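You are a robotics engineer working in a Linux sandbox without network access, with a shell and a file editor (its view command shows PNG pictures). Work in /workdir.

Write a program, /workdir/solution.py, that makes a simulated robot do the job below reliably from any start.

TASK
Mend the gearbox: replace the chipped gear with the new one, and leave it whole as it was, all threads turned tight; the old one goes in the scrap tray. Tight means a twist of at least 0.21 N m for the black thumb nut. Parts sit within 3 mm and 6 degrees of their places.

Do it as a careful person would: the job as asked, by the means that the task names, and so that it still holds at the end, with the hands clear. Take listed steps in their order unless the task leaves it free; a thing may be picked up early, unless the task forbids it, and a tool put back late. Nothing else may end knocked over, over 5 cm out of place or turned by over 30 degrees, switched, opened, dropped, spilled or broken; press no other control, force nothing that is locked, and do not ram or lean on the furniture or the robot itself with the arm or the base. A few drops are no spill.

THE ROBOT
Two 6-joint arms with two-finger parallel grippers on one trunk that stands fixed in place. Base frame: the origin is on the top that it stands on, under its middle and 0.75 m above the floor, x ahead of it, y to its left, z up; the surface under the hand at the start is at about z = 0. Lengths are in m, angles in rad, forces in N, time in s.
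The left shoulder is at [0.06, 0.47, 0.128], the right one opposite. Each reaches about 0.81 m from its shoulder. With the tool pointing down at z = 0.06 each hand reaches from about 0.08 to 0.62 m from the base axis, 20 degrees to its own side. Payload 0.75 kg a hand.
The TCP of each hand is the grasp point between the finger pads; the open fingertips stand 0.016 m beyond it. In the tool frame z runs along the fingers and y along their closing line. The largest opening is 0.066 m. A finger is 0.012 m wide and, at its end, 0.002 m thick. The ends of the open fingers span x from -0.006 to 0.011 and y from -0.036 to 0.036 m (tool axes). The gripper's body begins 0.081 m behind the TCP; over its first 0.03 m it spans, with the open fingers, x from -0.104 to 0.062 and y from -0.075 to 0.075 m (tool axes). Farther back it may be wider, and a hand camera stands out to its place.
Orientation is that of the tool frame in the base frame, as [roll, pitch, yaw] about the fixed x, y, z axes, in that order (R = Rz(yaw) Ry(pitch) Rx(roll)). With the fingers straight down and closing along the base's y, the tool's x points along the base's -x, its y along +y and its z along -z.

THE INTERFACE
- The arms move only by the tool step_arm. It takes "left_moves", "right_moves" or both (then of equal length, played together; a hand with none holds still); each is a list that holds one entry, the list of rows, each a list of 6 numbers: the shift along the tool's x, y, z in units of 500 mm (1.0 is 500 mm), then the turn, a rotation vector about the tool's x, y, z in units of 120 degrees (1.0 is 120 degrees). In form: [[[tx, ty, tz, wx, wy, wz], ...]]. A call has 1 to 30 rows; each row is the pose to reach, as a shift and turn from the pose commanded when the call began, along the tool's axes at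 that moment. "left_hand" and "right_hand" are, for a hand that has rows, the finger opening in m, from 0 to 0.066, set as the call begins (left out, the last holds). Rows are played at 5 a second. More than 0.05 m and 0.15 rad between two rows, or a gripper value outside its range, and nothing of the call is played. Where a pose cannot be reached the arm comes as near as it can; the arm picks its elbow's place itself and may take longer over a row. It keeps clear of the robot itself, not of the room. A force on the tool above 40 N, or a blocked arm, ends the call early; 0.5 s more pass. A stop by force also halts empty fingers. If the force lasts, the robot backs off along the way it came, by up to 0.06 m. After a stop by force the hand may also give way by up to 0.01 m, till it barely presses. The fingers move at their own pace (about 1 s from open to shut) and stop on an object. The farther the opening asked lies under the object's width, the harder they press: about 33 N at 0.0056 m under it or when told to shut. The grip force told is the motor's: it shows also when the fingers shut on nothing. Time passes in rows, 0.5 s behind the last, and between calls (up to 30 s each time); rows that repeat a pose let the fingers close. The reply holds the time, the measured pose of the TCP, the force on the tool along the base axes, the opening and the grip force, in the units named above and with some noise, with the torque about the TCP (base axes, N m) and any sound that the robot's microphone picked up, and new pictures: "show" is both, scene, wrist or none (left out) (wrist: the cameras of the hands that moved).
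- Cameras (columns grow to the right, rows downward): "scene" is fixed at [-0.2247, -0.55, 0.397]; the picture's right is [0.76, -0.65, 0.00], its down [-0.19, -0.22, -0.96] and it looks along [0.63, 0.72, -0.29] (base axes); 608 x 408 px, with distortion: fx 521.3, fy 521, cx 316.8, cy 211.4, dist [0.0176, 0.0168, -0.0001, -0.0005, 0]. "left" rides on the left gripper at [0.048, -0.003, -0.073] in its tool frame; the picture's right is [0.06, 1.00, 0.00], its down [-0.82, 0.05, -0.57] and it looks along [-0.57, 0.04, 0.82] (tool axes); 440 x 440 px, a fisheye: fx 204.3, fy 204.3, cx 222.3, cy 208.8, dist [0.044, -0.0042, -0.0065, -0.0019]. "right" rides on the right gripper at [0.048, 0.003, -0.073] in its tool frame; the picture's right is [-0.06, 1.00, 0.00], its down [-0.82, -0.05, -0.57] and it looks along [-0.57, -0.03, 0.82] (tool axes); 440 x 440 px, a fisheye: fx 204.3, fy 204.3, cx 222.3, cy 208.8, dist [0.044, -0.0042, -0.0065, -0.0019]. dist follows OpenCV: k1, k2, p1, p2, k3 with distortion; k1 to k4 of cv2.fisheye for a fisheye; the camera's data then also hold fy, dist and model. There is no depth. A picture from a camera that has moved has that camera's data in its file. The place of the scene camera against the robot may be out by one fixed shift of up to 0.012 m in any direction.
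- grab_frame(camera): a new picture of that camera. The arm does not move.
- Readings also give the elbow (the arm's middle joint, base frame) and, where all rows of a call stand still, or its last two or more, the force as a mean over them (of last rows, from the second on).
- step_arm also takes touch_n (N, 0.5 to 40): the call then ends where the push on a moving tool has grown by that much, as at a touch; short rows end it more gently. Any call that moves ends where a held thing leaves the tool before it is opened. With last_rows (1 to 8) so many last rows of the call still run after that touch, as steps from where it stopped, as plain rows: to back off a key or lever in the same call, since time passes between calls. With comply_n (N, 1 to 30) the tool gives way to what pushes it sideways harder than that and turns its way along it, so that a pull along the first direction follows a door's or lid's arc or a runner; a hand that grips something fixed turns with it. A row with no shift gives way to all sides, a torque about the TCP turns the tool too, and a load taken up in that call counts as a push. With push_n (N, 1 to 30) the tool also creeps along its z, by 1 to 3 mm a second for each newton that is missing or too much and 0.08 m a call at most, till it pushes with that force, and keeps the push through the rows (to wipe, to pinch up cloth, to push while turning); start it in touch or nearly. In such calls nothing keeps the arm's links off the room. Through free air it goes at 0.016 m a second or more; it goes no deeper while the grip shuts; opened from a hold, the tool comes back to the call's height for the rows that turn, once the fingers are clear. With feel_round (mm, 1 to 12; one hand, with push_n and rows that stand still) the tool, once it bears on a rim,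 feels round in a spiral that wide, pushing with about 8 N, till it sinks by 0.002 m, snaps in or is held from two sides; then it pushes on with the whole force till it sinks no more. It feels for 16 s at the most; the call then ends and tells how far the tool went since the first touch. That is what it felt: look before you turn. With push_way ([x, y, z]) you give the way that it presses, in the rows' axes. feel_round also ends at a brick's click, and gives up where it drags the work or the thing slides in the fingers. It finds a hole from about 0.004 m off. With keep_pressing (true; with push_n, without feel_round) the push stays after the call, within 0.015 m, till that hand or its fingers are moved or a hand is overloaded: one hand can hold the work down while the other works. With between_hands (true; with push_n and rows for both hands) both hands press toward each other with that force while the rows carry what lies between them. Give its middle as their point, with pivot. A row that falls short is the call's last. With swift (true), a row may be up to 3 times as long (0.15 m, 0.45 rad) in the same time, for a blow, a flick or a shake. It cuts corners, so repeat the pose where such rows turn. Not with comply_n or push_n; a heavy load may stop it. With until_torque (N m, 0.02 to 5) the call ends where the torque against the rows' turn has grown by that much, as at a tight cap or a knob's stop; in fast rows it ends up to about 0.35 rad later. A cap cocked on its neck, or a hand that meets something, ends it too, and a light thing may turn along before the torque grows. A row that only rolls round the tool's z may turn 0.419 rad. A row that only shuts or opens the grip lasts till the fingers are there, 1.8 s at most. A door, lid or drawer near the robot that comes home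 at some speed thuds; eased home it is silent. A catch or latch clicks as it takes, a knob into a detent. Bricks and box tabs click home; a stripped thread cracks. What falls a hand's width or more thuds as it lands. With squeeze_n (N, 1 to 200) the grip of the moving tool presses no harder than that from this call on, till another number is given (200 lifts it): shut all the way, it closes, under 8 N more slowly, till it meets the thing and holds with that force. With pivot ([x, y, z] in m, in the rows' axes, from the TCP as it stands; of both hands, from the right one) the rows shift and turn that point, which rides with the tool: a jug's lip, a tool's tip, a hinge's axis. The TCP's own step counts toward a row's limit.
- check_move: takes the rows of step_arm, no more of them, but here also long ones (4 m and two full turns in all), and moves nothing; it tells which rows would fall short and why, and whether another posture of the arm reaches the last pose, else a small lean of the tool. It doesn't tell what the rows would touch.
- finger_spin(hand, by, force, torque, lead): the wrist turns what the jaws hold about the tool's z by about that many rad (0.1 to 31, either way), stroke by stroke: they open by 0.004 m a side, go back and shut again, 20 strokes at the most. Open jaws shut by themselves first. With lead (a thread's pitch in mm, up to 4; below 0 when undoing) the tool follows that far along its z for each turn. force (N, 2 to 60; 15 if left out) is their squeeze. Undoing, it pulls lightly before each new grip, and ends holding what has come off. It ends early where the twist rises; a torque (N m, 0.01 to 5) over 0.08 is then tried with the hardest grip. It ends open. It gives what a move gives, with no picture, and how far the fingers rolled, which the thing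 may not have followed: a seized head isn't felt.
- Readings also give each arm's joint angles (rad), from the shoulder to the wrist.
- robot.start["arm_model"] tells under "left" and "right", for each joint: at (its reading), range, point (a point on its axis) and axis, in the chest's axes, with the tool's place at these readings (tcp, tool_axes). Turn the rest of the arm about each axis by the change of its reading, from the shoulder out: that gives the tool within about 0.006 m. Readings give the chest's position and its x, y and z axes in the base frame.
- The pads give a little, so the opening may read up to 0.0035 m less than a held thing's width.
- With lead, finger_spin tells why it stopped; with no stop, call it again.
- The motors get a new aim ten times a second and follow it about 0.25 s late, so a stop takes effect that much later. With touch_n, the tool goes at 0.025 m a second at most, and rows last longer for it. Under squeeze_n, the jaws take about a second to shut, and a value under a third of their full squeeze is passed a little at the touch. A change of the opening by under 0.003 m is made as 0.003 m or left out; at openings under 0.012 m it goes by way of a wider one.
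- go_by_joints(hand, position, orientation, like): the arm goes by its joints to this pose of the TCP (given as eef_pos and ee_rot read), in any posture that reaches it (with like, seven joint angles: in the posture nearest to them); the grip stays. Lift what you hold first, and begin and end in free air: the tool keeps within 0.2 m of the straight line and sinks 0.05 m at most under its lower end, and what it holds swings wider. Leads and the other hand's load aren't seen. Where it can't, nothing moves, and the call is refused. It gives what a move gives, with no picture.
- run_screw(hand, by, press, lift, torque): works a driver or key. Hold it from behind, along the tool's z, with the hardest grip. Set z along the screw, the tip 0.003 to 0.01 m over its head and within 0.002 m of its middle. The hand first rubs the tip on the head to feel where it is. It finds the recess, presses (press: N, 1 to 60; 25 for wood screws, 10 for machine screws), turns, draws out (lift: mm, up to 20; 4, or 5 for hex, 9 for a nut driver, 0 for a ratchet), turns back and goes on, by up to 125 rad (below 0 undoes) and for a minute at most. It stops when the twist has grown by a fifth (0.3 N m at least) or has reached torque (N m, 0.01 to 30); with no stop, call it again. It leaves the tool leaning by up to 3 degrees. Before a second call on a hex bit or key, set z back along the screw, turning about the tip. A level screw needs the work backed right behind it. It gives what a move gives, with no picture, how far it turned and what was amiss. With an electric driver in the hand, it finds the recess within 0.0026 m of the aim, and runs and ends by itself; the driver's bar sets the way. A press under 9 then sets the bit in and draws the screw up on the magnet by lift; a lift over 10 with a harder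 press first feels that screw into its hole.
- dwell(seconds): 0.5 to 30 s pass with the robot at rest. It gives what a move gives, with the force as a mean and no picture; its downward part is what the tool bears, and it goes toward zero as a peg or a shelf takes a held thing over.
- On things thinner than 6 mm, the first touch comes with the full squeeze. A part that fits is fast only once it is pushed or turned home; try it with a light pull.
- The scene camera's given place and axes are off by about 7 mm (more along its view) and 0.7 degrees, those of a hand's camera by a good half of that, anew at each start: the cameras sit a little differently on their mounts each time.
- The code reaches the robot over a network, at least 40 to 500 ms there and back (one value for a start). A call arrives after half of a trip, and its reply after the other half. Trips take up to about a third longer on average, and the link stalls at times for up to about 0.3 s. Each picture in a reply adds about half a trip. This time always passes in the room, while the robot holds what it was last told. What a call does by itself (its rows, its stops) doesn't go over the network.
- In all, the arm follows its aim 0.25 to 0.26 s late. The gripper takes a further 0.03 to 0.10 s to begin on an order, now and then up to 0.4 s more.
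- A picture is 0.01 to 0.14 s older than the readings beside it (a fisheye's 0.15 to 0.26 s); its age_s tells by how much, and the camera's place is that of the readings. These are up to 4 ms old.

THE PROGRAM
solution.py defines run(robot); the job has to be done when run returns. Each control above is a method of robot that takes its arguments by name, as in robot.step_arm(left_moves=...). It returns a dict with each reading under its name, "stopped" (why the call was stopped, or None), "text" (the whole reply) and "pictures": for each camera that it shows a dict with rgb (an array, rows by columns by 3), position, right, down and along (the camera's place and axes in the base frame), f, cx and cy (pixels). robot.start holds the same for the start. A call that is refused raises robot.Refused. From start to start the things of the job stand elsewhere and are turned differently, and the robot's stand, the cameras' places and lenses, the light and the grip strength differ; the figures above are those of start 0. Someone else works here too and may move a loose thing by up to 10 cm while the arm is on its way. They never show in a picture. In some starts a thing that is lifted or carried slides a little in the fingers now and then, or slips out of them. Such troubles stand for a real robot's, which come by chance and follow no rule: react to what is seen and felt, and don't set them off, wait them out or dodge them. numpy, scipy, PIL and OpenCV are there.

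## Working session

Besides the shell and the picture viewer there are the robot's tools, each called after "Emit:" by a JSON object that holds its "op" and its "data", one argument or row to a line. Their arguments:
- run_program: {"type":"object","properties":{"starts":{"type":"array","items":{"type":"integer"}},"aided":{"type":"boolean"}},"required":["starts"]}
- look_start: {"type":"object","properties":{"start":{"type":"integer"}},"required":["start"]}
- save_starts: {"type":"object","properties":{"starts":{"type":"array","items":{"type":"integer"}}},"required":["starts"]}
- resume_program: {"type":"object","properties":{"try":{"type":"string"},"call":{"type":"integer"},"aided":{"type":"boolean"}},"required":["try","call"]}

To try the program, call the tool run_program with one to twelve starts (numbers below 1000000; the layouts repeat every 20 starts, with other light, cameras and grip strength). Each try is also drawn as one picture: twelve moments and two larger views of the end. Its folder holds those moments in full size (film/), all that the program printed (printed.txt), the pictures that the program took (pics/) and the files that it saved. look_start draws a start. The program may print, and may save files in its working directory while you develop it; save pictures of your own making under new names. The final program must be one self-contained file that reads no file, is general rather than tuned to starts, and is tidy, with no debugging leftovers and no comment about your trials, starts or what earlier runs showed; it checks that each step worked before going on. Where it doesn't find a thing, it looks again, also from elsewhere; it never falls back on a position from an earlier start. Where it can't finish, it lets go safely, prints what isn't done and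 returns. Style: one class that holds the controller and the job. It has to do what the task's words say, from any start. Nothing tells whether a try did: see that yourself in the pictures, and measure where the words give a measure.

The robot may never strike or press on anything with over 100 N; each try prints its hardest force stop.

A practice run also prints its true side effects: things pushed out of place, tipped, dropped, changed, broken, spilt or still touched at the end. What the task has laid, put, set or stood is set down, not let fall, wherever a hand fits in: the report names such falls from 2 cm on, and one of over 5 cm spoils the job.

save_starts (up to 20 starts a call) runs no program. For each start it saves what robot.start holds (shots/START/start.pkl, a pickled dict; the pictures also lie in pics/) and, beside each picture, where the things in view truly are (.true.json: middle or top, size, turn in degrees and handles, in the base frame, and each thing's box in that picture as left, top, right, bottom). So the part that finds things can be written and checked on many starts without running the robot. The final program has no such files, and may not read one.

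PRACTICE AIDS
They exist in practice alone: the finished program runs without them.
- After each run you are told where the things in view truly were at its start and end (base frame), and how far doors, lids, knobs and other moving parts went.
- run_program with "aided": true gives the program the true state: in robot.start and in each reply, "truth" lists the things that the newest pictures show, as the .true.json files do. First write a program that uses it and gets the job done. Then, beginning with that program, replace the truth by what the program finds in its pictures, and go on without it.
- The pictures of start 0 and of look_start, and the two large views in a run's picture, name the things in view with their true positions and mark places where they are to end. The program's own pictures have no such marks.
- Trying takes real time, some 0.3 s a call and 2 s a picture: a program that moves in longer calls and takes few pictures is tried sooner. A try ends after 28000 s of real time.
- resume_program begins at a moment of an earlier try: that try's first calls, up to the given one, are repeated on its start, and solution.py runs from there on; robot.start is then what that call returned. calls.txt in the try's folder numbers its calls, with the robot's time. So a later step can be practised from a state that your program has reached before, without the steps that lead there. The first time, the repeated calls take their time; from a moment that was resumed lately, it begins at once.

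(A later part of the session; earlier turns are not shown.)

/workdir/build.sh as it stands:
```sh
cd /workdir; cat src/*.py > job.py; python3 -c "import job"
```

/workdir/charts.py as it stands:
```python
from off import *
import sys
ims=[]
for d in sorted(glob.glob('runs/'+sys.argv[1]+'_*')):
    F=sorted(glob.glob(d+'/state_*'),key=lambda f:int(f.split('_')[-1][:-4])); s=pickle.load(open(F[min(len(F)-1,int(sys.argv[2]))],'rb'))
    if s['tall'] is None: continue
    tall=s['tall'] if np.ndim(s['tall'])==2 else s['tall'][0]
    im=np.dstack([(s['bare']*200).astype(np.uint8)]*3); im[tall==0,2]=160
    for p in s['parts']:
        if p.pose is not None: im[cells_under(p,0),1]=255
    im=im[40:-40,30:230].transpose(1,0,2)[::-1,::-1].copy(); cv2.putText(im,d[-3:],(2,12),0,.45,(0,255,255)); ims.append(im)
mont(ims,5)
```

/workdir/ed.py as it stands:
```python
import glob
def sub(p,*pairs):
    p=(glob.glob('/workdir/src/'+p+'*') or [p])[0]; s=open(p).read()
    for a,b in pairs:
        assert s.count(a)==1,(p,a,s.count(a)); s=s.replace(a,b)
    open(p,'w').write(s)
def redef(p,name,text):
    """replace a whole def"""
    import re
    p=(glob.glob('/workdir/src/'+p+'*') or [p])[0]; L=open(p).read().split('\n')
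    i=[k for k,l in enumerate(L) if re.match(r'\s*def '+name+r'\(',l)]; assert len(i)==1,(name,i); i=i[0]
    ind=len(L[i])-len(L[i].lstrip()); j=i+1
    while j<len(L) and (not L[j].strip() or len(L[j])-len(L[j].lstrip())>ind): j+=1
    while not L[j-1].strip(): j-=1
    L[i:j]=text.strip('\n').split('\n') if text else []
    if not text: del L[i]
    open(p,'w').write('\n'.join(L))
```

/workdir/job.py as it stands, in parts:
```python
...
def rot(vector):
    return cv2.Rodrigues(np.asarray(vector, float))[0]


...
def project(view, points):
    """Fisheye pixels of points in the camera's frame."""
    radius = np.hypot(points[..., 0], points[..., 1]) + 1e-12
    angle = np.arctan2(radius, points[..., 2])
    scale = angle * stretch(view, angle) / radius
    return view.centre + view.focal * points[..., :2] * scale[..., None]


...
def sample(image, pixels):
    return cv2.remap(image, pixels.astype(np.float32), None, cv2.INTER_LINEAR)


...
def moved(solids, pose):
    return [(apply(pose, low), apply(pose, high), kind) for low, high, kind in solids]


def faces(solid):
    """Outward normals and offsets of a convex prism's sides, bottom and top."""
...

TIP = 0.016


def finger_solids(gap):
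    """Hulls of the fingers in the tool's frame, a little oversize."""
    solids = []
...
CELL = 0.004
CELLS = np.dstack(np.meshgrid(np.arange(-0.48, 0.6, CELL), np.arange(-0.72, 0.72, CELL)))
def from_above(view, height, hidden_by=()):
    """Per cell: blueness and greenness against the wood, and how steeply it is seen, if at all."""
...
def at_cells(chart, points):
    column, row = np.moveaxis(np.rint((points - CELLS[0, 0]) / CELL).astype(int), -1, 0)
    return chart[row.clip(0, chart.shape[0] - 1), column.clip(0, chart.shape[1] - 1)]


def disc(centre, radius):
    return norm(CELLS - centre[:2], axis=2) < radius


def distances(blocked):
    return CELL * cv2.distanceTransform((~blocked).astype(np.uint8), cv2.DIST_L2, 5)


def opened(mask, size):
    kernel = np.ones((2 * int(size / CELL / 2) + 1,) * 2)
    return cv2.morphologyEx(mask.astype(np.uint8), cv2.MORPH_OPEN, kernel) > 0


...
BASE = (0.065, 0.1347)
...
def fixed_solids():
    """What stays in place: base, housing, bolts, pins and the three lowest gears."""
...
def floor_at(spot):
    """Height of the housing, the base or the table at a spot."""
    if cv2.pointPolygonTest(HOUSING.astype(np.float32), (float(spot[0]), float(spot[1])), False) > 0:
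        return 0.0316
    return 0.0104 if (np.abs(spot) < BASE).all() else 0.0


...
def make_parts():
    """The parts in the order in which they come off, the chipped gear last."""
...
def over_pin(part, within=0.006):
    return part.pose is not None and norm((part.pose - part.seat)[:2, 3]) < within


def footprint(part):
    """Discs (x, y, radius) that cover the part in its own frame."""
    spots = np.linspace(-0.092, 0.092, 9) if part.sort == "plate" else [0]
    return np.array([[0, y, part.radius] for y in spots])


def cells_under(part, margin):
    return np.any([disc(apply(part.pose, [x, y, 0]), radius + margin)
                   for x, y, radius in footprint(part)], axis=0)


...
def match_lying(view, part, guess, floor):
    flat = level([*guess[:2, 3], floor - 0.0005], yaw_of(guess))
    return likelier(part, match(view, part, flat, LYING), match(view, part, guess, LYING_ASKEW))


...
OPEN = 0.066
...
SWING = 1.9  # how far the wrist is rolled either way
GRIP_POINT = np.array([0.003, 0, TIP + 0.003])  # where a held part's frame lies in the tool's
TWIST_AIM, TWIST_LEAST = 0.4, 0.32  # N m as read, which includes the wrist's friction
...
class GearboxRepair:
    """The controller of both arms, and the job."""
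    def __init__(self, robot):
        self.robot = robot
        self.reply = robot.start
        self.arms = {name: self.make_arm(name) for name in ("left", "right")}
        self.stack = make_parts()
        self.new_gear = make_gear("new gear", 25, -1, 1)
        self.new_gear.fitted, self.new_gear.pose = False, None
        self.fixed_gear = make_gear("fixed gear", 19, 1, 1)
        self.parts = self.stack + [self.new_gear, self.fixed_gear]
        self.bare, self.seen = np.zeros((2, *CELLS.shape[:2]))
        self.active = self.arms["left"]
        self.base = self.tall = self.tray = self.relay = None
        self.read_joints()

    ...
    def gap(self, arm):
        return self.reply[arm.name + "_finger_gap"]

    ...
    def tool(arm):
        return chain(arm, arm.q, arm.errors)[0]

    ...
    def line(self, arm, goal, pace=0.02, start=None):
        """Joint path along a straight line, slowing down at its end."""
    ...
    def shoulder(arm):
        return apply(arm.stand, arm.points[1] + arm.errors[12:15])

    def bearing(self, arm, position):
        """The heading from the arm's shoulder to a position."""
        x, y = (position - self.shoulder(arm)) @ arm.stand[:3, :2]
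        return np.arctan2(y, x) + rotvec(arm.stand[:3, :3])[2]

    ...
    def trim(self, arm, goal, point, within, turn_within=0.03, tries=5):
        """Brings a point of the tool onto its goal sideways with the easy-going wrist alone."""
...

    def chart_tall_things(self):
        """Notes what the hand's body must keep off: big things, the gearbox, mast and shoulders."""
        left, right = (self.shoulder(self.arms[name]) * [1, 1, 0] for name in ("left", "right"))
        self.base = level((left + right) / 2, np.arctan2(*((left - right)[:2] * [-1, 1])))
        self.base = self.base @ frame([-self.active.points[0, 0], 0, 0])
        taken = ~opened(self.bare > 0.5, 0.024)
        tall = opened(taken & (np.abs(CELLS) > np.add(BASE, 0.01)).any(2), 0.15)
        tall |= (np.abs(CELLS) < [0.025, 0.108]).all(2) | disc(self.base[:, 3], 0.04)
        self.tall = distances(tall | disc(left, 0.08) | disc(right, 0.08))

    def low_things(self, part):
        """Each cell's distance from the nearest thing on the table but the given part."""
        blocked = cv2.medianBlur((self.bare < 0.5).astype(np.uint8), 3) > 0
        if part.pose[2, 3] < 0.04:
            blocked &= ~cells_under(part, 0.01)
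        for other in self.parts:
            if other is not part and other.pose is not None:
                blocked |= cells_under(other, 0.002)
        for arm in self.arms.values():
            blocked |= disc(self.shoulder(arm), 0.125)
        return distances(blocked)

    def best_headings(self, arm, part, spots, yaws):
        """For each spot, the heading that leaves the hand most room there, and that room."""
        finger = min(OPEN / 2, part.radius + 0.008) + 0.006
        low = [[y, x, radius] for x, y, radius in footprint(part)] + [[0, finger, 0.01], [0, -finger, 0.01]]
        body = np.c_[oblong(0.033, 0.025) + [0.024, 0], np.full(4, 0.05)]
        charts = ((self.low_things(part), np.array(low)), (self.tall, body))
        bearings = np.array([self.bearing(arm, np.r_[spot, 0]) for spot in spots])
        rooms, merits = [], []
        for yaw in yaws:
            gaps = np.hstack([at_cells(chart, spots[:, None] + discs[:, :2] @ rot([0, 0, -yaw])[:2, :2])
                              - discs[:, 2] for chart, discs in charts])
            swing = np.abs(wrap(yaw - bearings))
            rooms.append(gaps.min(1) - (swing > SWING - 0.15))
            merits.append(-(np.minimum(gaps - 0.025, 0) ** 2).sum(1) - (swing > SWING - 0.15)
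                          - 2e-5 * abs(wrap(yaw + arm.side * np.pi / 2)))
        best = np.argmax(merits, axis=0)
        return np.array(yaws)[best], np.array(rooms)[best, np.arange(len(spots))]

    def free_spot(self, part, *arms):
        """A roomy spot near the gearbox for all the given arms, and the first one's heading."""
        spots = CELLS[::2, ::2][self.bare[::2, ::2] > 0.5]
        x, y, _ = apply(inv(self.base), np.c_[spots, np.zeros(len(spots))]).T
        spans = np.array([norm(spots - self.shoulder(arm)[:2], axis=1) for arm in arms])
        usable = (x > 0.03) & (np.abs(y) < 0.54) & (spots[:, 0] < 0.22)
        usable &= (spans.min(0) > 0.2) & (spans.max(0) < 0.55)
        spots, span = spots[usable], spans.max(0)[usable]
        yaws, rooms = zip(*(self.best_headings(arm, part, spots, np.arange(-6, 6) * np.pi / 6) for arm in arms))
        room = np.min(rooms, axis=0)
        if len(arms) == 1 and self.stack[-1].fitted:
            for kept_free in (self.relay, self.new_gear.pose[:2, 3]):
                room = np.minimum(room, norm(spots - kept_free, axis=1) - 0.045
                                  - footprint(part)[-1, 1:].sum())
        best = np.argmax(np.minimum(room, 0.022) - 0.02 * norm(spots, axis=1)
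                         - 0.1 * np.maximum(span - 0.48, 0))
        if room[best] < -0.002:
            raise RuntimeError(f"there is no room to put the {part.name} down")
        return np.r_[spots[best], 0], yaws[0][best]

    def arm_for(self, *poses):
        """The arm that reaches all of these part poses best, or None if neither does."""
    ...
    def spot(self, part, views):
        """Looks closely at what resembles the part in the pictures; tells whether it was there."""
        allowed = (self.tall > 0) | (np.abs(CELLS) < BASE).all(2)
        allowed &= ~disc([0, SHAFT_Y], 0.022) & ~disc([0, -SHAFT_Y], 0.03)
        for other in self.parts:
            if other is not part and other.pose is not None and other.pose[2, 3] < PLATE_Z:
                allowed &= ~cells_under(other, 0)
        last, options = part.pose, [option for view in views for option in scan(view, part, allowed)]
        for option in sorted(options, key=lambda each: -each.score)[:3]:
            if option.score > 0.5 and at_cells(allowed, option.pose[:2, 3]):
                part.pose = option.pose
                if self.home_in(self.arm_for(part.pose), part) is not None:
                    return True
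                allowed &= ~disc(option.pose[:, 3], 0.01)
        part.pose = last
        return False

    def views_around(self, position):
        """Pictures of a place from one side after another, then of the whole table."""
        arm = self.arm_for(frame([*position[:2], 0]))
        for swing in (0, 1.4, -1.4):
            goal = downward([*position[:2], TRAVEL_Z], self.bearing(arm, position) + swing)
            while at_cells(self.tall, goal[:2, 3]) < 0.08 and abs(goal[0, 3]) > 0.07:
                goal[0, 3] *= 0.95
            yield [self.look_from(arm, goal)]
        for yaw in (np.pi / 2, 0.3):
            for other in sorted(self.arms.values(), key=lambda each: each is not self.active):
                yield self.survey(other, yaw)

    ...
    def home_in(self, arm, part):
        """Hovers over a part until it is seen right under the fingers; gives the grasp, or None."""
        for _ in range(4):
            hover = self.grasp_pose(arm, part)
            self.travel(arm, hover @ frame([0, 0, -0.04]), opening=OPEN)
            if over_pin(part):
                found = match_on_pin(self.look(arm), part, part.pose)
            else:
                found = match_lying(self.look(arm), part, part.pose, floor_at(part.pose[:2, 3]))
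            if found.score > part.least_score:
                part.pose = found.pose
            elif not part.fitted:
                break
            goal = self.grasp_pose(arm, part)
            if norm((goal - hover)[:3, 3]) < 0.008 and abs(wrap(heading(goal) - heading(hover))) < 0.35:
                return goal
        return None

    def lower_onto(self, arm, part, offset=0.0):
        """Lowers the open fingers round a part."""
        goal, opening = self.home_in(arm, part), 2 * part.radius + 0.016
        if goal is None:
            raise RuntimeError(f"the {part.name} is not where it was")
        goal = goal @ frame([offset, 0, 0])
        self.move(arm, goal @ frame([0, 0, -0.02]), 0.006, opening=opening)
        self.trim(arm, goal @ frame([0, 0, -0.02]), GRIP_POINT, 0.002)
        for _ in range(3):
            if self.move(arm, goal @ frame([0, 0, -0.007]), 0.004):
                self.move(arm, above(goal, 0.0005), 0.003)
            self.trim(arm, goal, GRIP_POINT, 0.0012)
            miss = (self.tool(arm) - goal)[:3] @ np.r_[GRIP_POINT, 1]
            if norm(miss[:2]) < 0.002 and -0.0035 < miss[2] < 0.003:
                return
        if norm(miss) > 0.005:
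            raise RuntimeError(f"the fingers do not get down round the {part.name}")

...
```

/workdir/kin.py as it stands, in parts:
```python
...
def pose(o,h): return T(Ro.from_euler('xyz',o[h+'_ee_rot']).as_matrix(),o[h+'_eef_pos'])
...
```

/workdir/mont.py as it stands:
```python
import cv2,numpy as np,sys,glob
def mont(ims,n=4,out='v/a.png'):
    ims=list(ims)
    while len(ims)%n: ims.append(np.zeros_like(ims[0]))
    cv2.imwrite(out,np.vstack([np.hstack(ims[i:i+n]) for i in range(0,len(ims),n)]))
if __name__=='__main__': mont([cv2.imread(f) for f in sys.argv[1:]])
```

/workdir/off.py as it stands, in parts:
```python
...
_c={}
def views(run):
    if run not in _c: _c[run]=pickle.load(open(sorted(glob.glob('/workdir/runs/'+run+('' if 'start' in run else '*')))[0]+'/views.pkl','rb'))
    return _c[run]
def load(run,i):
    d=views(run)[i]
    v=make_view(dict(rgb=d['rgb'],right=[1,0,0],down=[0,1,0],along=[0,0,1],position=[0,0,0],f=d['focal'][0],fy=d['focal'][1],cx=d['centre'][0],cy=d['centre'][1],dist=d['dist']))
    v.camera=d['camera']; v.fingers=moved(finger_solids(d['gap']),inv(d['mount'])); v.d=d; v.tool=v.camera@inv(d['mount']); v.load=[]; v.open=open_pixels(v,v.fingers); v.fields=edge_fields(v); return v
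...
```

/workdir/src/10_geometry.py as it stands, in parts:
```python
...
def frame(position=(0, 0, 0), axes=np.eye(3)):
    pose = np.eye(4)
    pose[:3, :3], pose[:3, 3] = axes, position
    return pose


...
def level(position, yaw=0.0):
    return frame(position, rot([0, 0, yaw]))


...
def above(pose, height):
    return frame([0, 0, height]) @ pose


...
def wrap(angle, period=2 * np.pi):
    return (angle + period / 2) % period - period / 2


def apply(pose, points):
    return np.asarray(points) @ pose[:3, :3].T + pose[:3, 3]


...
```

View /workdir/v/a.png

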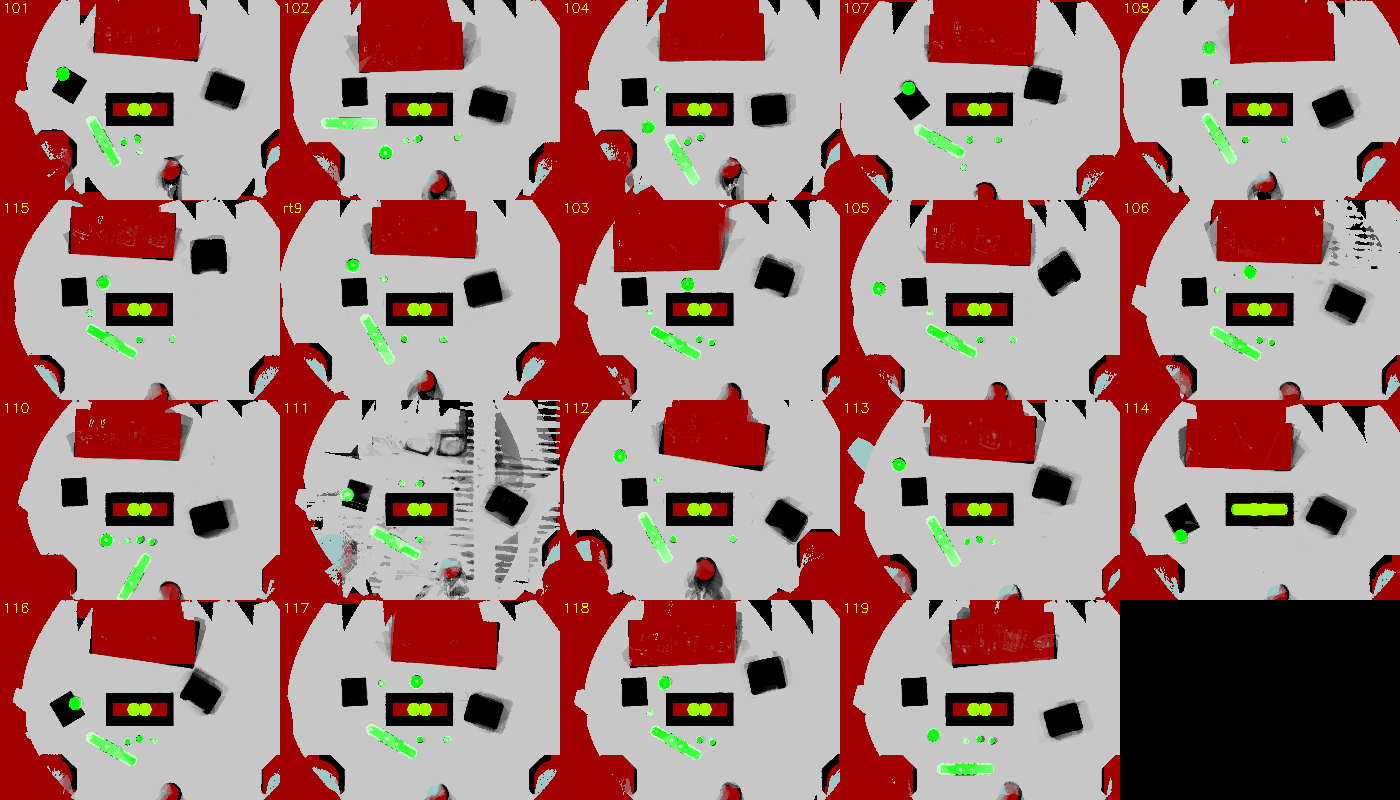

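```bash
cd /workdir; python3 - <<'E'
from off import *
ims=[]
for run,i in (('016_start111',27),('016_start111',12),('016_start106',12),('016_start119',27)):
    v=load(run,i); b,g,s=from_above(v,.004); P=np.dstack([CELLS,np.full(b.shape,.004)]); px=project(v,apply(inv(v.camera),P)); rgb=sample(v.rgb,px)
    f=lambda a:(a*(s>0)[...,None])[60:-60,60:220].transpose(1,0,2)[::-1,::-1].astype(np.uint8).copy()
    cm=lambda a:cv2.applyColorMap(np.clip(a*127+128,0,255).astype(np.uint8),cv2.COLORMAP_JET)
    L=v.cues[...,1]; k=np.ones((5,5)); thin=cv2.morphologyEx(L,cv2.MORPH_BLACKHAT,k)>.22; busy=sample(cv2.blur(thin.astype(np.float32),(15,15)),px)
    ims+=[f(rgb[...,::-1]),f(cm(b)),f(cm(g*4)),f(cm(busy*10-1))]
    print(run,np.percentile(b[s>0],[1,5,20,50,80,95])*100,np.median(rgb[s>0],0))
mont([cv2.resize(i,None,fx=1.3,fy=1.3) for i in ims],4)
E
```

```text
016_start111 [-49.6 -42.3  -9.4   5.3  16.6  31.7] [219.5 202.4 167.6]
016_start111 [-72.  -20.2  -6.5  22.8  39.1  60. ] [218.3 165.2 131.5]
016_start106 [-53.  -24.9  -5.1   6.9  40.   75.7] [232.9 184.2 127.7]
016_start119 [-21.5 -11.9  -3.5   3.7  45.7  56.9] [209.7 172.2 123.7]
```

View /workdir/v/a.png

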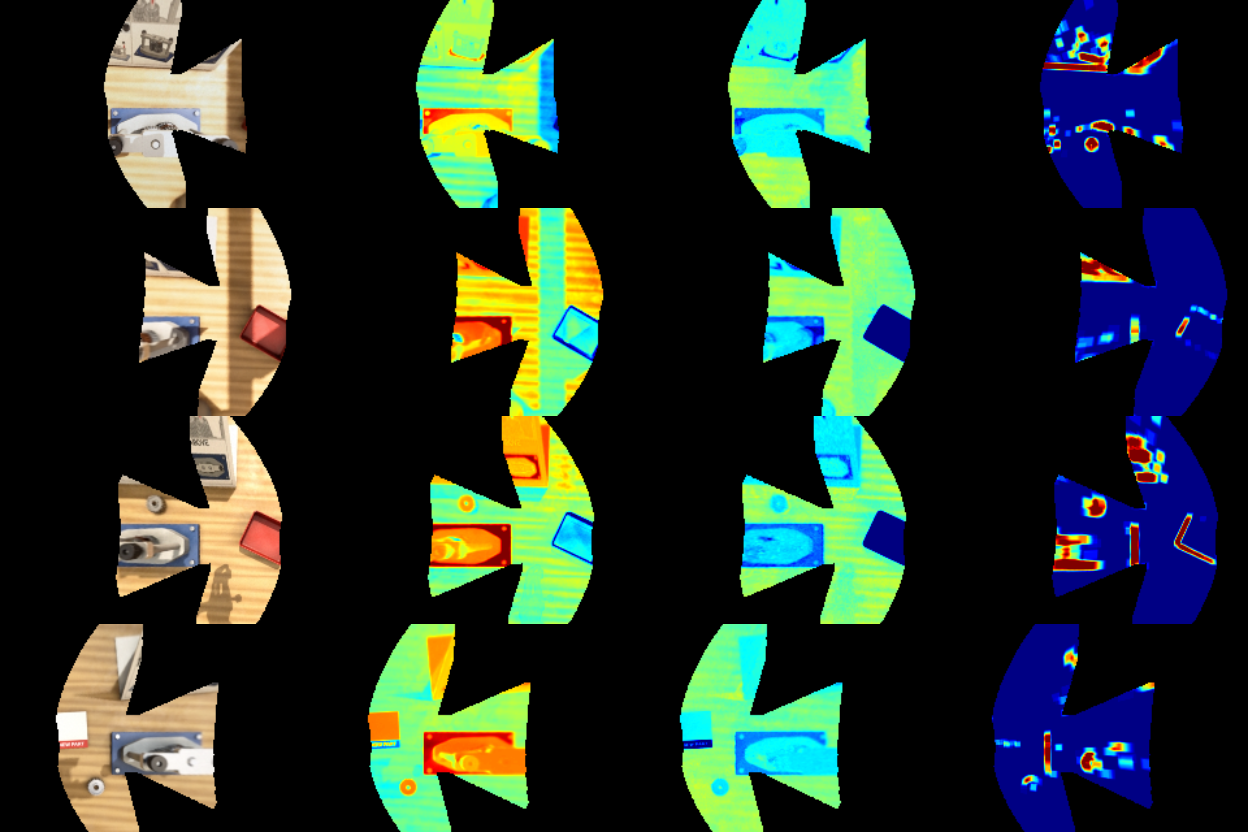

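```bash
cd /workdir && cat > a20.py <<'E'
from off import *
import off,sys
def lw(b,g): return (b>-.45)&(b-5*g<.36)&(np.abs(g)<.11)
ims=[]; gb=sum((moved(p.solids,p.seat) for p in make_parts()),fixed_solids())
for d in sorted(glob.glob('runs/01[06]_*'))[4:]:
    run=os.path.basename(d); bare,seen=np.zeros((2,*CELLS.shape[:2])); V=views(run)
    for i in range(min(31,len(V))):
        if np.allclose(V[i]['stand'],np.eye(4)): continue
        v=load(run,i); b,g,s=from_above(v,.004,gb); w=s**4
        bare+=(lw(b,g)-bare)*w/(seen+w+1e-9); seen=np.minimum(seen+w,.8)
    taken=~opened(bare>.5,.024); tall=opened(taken&(np.abs(CELLS)>np.add(BASE,.01)).any(2),.15)
    im=np.dstack([(bare*200).astype(np.uint8)]*3); im[tall,2]=160
    im=im[40:-40,30:230].transpose(1,0,2)[::-1,::-1].copy(); cv2.putText(im,d[-3:],(2,12),0,.45,(0,255,255)); ims.append(cv2.resize(im,None,fx=.8,fy=.8,interpolation=cv2.INTER_AREA)); off._c.clear()
mont(ims,5)
E
python3 a20.py
```

```text
(no output)
```

View /workdir/v/a.png

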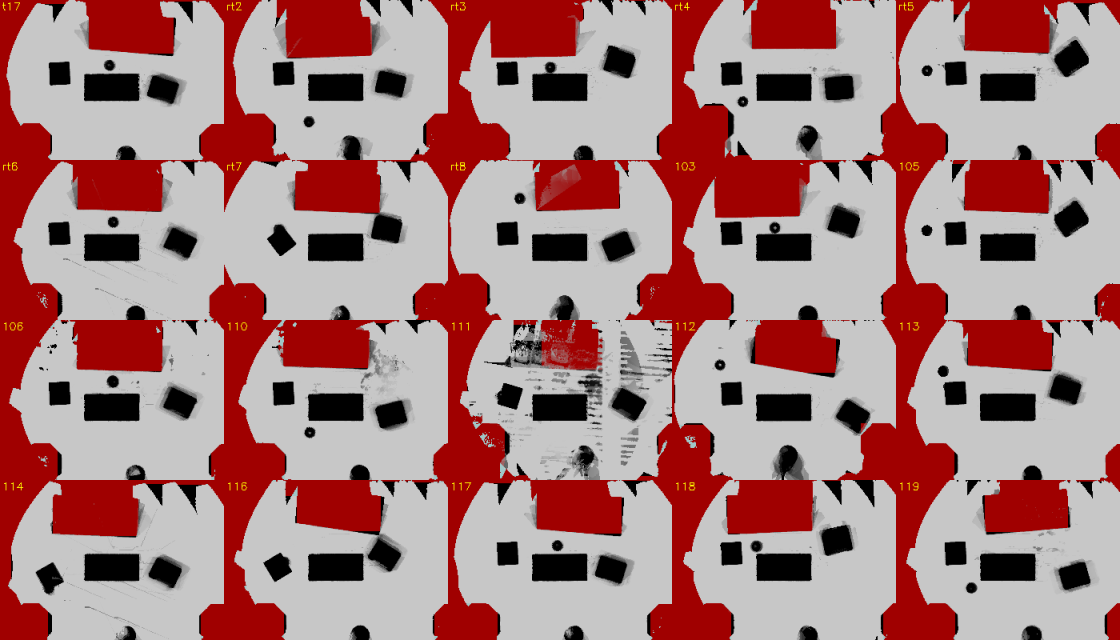

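```bash
cd /workdir && python3 - <<'E'
from ed import *
redef('60','chart_tall_things','''
    def chart_tall_things(self):
        """Charts the gearbox, mast, shoulders and the leaning leaflet, at three levels."""
        left, right = (self.shoulder(self.arms[name]) * [1, 1, 0] for name in ("left", "right"))
        self.base = level((left + right) / 2, np.arctan2(*((left - right)[:2] * [-1, 1])))
        self.base = self.base @ frame([-self.active.points[0, 0], 0, 0])
        taken = ~opened(self.bare > 0.5, 0.024)
        big = opened(taken & (np.abs(CELLS) > np.add(BASE, 0.01)).any(2), 0.15)
        upright = (np.abs(CELLS) < [0.025, 0.108]).all(2) | disc(self.base[:, 3], 0.04)
        upright |= disc(left, 0.08) | disc(right, 0.08)
        self.tall = [distances(upright | (distances(~big) > lean)) for lean in (0, 0.02, 0.05)]
''')
redef('60','low_things','''
    def low_things(self, part, floor):
        """Each cell's distance from the nearest thing above a floor, but for the given part."""
        blocked = cv2.medianBlur((self.bare < 0.5).astype(np.uint8), 5) > 0
        blocked &= (np.abs(CELLS) > BASE).any(2) & (floor < 0.02)
        if part.pose[2, 3] < 0.04:
            blocked &= ~cells_under(part, 0.014)
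        for other in self.parts:
            if other is not part and other.pose is not None:
                blocked |= cells_under(other, 0.002)
        for solid in fixed_solids():
            if solid[1][0, 2] > floor + 0.003:
                blocked |= cells_within(solid)
        for arm in self.arms.values():
            blocked |= disc(self.shoulder(arm), 0.125)
        for snag in self.snags:
            blocked |= disc(snag, 0.008)
        return distances(blocked) - distances(~blocked)
''')
redef('60','best_headings','''
    def best_headings(self, arm, part, spots, yaws):
        """For each spot, the heading that leaves the hand most room there, and that room."""
        finger = min(OPEN / 2, part.radius + 0.008) + 0.002
        low = np.vstack([footprint(part)[:, [1, 0, 2]], [0, finger, 0.008], [0, -finger, 0.008]])
        charts = list(zip([self.low_things(part, floor_at(spots[0]))] + self.tall[1:], (low, RAIL, STALK)))
        bearings = np.array([self.bearing(arm, np.r_[spot, 0]) for spot in spots])
        rooms, costs = [], []
        for yaw in yaws:
            gaps = np.hstack([at_cells(chart, spots[:, None] + discs[:, :2] @ rot([0, 0, -yaw])[:2, :2])
                              - discs[:, 2] for chart, discs in charts])
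            gaps[np.abs(wrap(yaw - bearings)) > SWING - 0.15] = -1
            rooms.append(gaps.min(1))
            costs.append(np.exp(-gaps / 0.007).sum(1) + 0.01 * abs(wrap(yaw + arm.side * np.pi / 2)))
        best = np.argmin(costs, axis=0)
        return np.array(yaws)[best], np.array(rooms)[best, np.arange(len(spots))]
''')
sub('60',("""        best = np.argmax(np.minimum(room, 0.022) - 0.02 * norm(spots, axis=1)
                         - 0.1 * np.maximum(span - 0.48, 0))""","""        best = np.argmax(np.minimum(room, 0.026) - 0.02 * norm(spots, axis=1)
                         - 0.1 * np.maximum(span - 0.48, 0) - 0.5 * np.maximum(spots[:, 0] - 0.07, 0))"""),
 ("(np.abs(y) < 0.54) & (spots[:, 0] < 0.22)","(np.abs(y) < 0.54) & (spots[:, 0] < 0.2)"))
sub('65',("(self.tall > 0)","(self.tall[0] > 0)"),("at_cells(self.tall, goal","at_cells(self.tall[0], goal"))
sub('20',("TIP = 0.016\n","""TIP = 0.016
# The hand from above, as discs (ahead, left, radius): the fingers' rail, and what lies higher.
RAIL = np.array([[0, 0.05, 0.03], [0, -0.05, 0.03]])
STALK = np.array([[-0.045, 0, 0.02], [0.05, 0, 0.028], [0.085, 0, 0.028]])
"""),("def distances(blocked):","""def cells_within(solid):
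    normals, offsets = faces(solid)
    return (CELLS @ normals[:-2, :2].T < offsets[:-2] + CELL / 2).all(2)


def distances(blocked):"""))
sub('50',("        self.base = self.tall","        self.snags = []\n        self.base = self.tall"),("TIP + 0.003])  # where","TIP + 0.004])  # where"))
sub('30',("floor - 0.0005], yaw_of","floor], yaw_of"))
sub('70',("""            if found.score > part.least_score:
                part.pose = found.pose
            elif not part.fitted:
                break
""","""            if found.score > part.least_score:
                part.pose = found.pose
            elif not part.fitted:
                break
            if over_pin(part):
                part.pose[2, 3] = max(part.pose[2, 3], part.seat[2, 3])
"""),("""            self.trim(arm, goal, GRIP_POINT, 0.0012)
            miss = (self.tool(arm) - goal)[:3] @ np.r_[GRIP_POINT, 1]
            if norm(miss[:2]) < 0.002 and -0.0035 < miss[2] < 0.003:
                return
        if norm(miss) > 0.005:
""","""            if (self.tool(arm) - goal)[2, 3] < 0.004:
                self.trim(arm, goal, GRIP_POINT, 0.0012)
            miss = (self.tool(arm) - goal)[:3] @ np.r_[GRIP_POINT, 1]
            if norm(miss[:2]) < 0.002 and abs(miss[2]) < 0.0027:
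                return
        if norm(miss) > 0.004:
            self.snags += [apply(self.tool(arm), [0, side * self.gap(arm) / 2, TIP]) for side in (-1, 1)]
"""))
E
./build.sh
cat > a21.py <<'E'
from off import *
class R: Refused=Exception
ims=[]
for d in sorted(glob.glob('runs/01[56]_*')):
    F=sorted(glob.glob(d+'/state_*'),key=lambda f:int(f.split('_')[-1][:-4])); st=pickle.load(open(F[0],'rb'))
    if st['tall'] is None: continue
    s=GearboxRepair.__new__(GearboxRepair); s.__dict__.update(st); s.snags=[]; s.chart_tall_things(); t=time.time()
    s.relay=s.free_spot(s.stack[-1],*s.arms.values())[0][:2]
    im=np.dstack([(s.bare*200).astype(np.uint8)]*3); im[s.tall[1]==0,2]=160; rooms=[]
    px=lambda p:tuple(int(x) for x in np.rint((np.array(p[:2])-CELLS[0,0])/CELL))
    def draw(p,yaw,c): im[cells_under(p,0)]=c; cv2.line(im,px(p.pose[:2,3]),px(p.pose[:2,3]+.05*np.array([np.cos(yaw),np.sin(yaw)])),(255,0,0))
    for p in s.stack:
        arm=s.arm_for(p.pose); p.pose=above(p.pose,.1); pos,yaw=s.free_spot(p,arm,*([s.arms['right']] if p is s.stack[-1] else [])); rooms.append(s.best_headings(arm,p,pos[None,:2],[yaw])[1][0])
        p.pose=level(pos,yaw+arm.side*np.pi/2); p.fitted=False; draw(p,yaw,(0,200,0))
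    g=s.new_gear; arm=s.arm_for(g.pose); y,r=s.best_headings(arm,g,g.pose[None,:2,3],np.arange(-36,36)*np.pi/36); draw(g,y[0],(0,255,255))
    print(d[-3:],np.rint(np.array(rooms)*1e3).astype(int),'new',np.degrees(y),r*1e3,round(time.time()-t,1))
    im=im[40:-40,30:210].transpose(1,0,2)[::-1,::-1].copy(); cv2.putText(im,d[-3:],(2,12),0,.45,(0,255,255)); ims.append(im)
mont(ims,5)
E
python3 a21.py
```

```text
101 [28 28 29 28 28 28 20 24 32] new [30.] [8.8] 3.2
102 [28 28 29 26 29 42 28 26 32] new [-90.] [32.8] 3.2
104 [28 28 29 31 20 14 12 12 29] new [-25.] [26.6] 3.1
107 [28 28 29 26 26 29 28 28 38] new [10.] [12.8] 3.5
108 [28 28 33 28 30 27 28 32 32] new [-120.] [41.5] 3.3
115 [28 28 27 30 30 27 30 28 40] new [-5.] [14.6] 3.5
rt9 [28 28 33 29 29 26 27 27 27] new [-5.] [21.] 3.3
103 [28 28 26 26 26 27 26 27 42] new [-30.] [8.] 3.2
105 [28 28 27 30 30 27 30 28 40] new [-90.] [69.] 3.1
106 [28 28 28 26 27 27 26 27 45] new [-40.] [-2.] 3.1
110 [28 29 45 26 29 30 27 30 42] new [-145.] [32.] 3.0
111 [28 28 29 28 23 42 13 16 30] new [-25.] [0.8] 2.8
112 [28 32 29 26 25 31 29 30 27] new [-90.] [51.2] 2.9
113 [28 28 26 26 26 27 26 27 43] new [0.] [28.9] 3.1
114 [28 28 27 26 30 26 27 26 44] new [-10.] [15.4] 3.1
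116 [28 28 26 26 29 27 29 28 46] new [45.] [0.8] 3.1
117 [28 28 27 26 30 27 30 28 41] new [25.] [17.] 3.2
118 [28 28 26 26 26 27 26 27 43] new [35.] [13.8] 3.1
119 [28 28 52 28 27 26 32 27 34] new [-90.] [33.] 3.1
```

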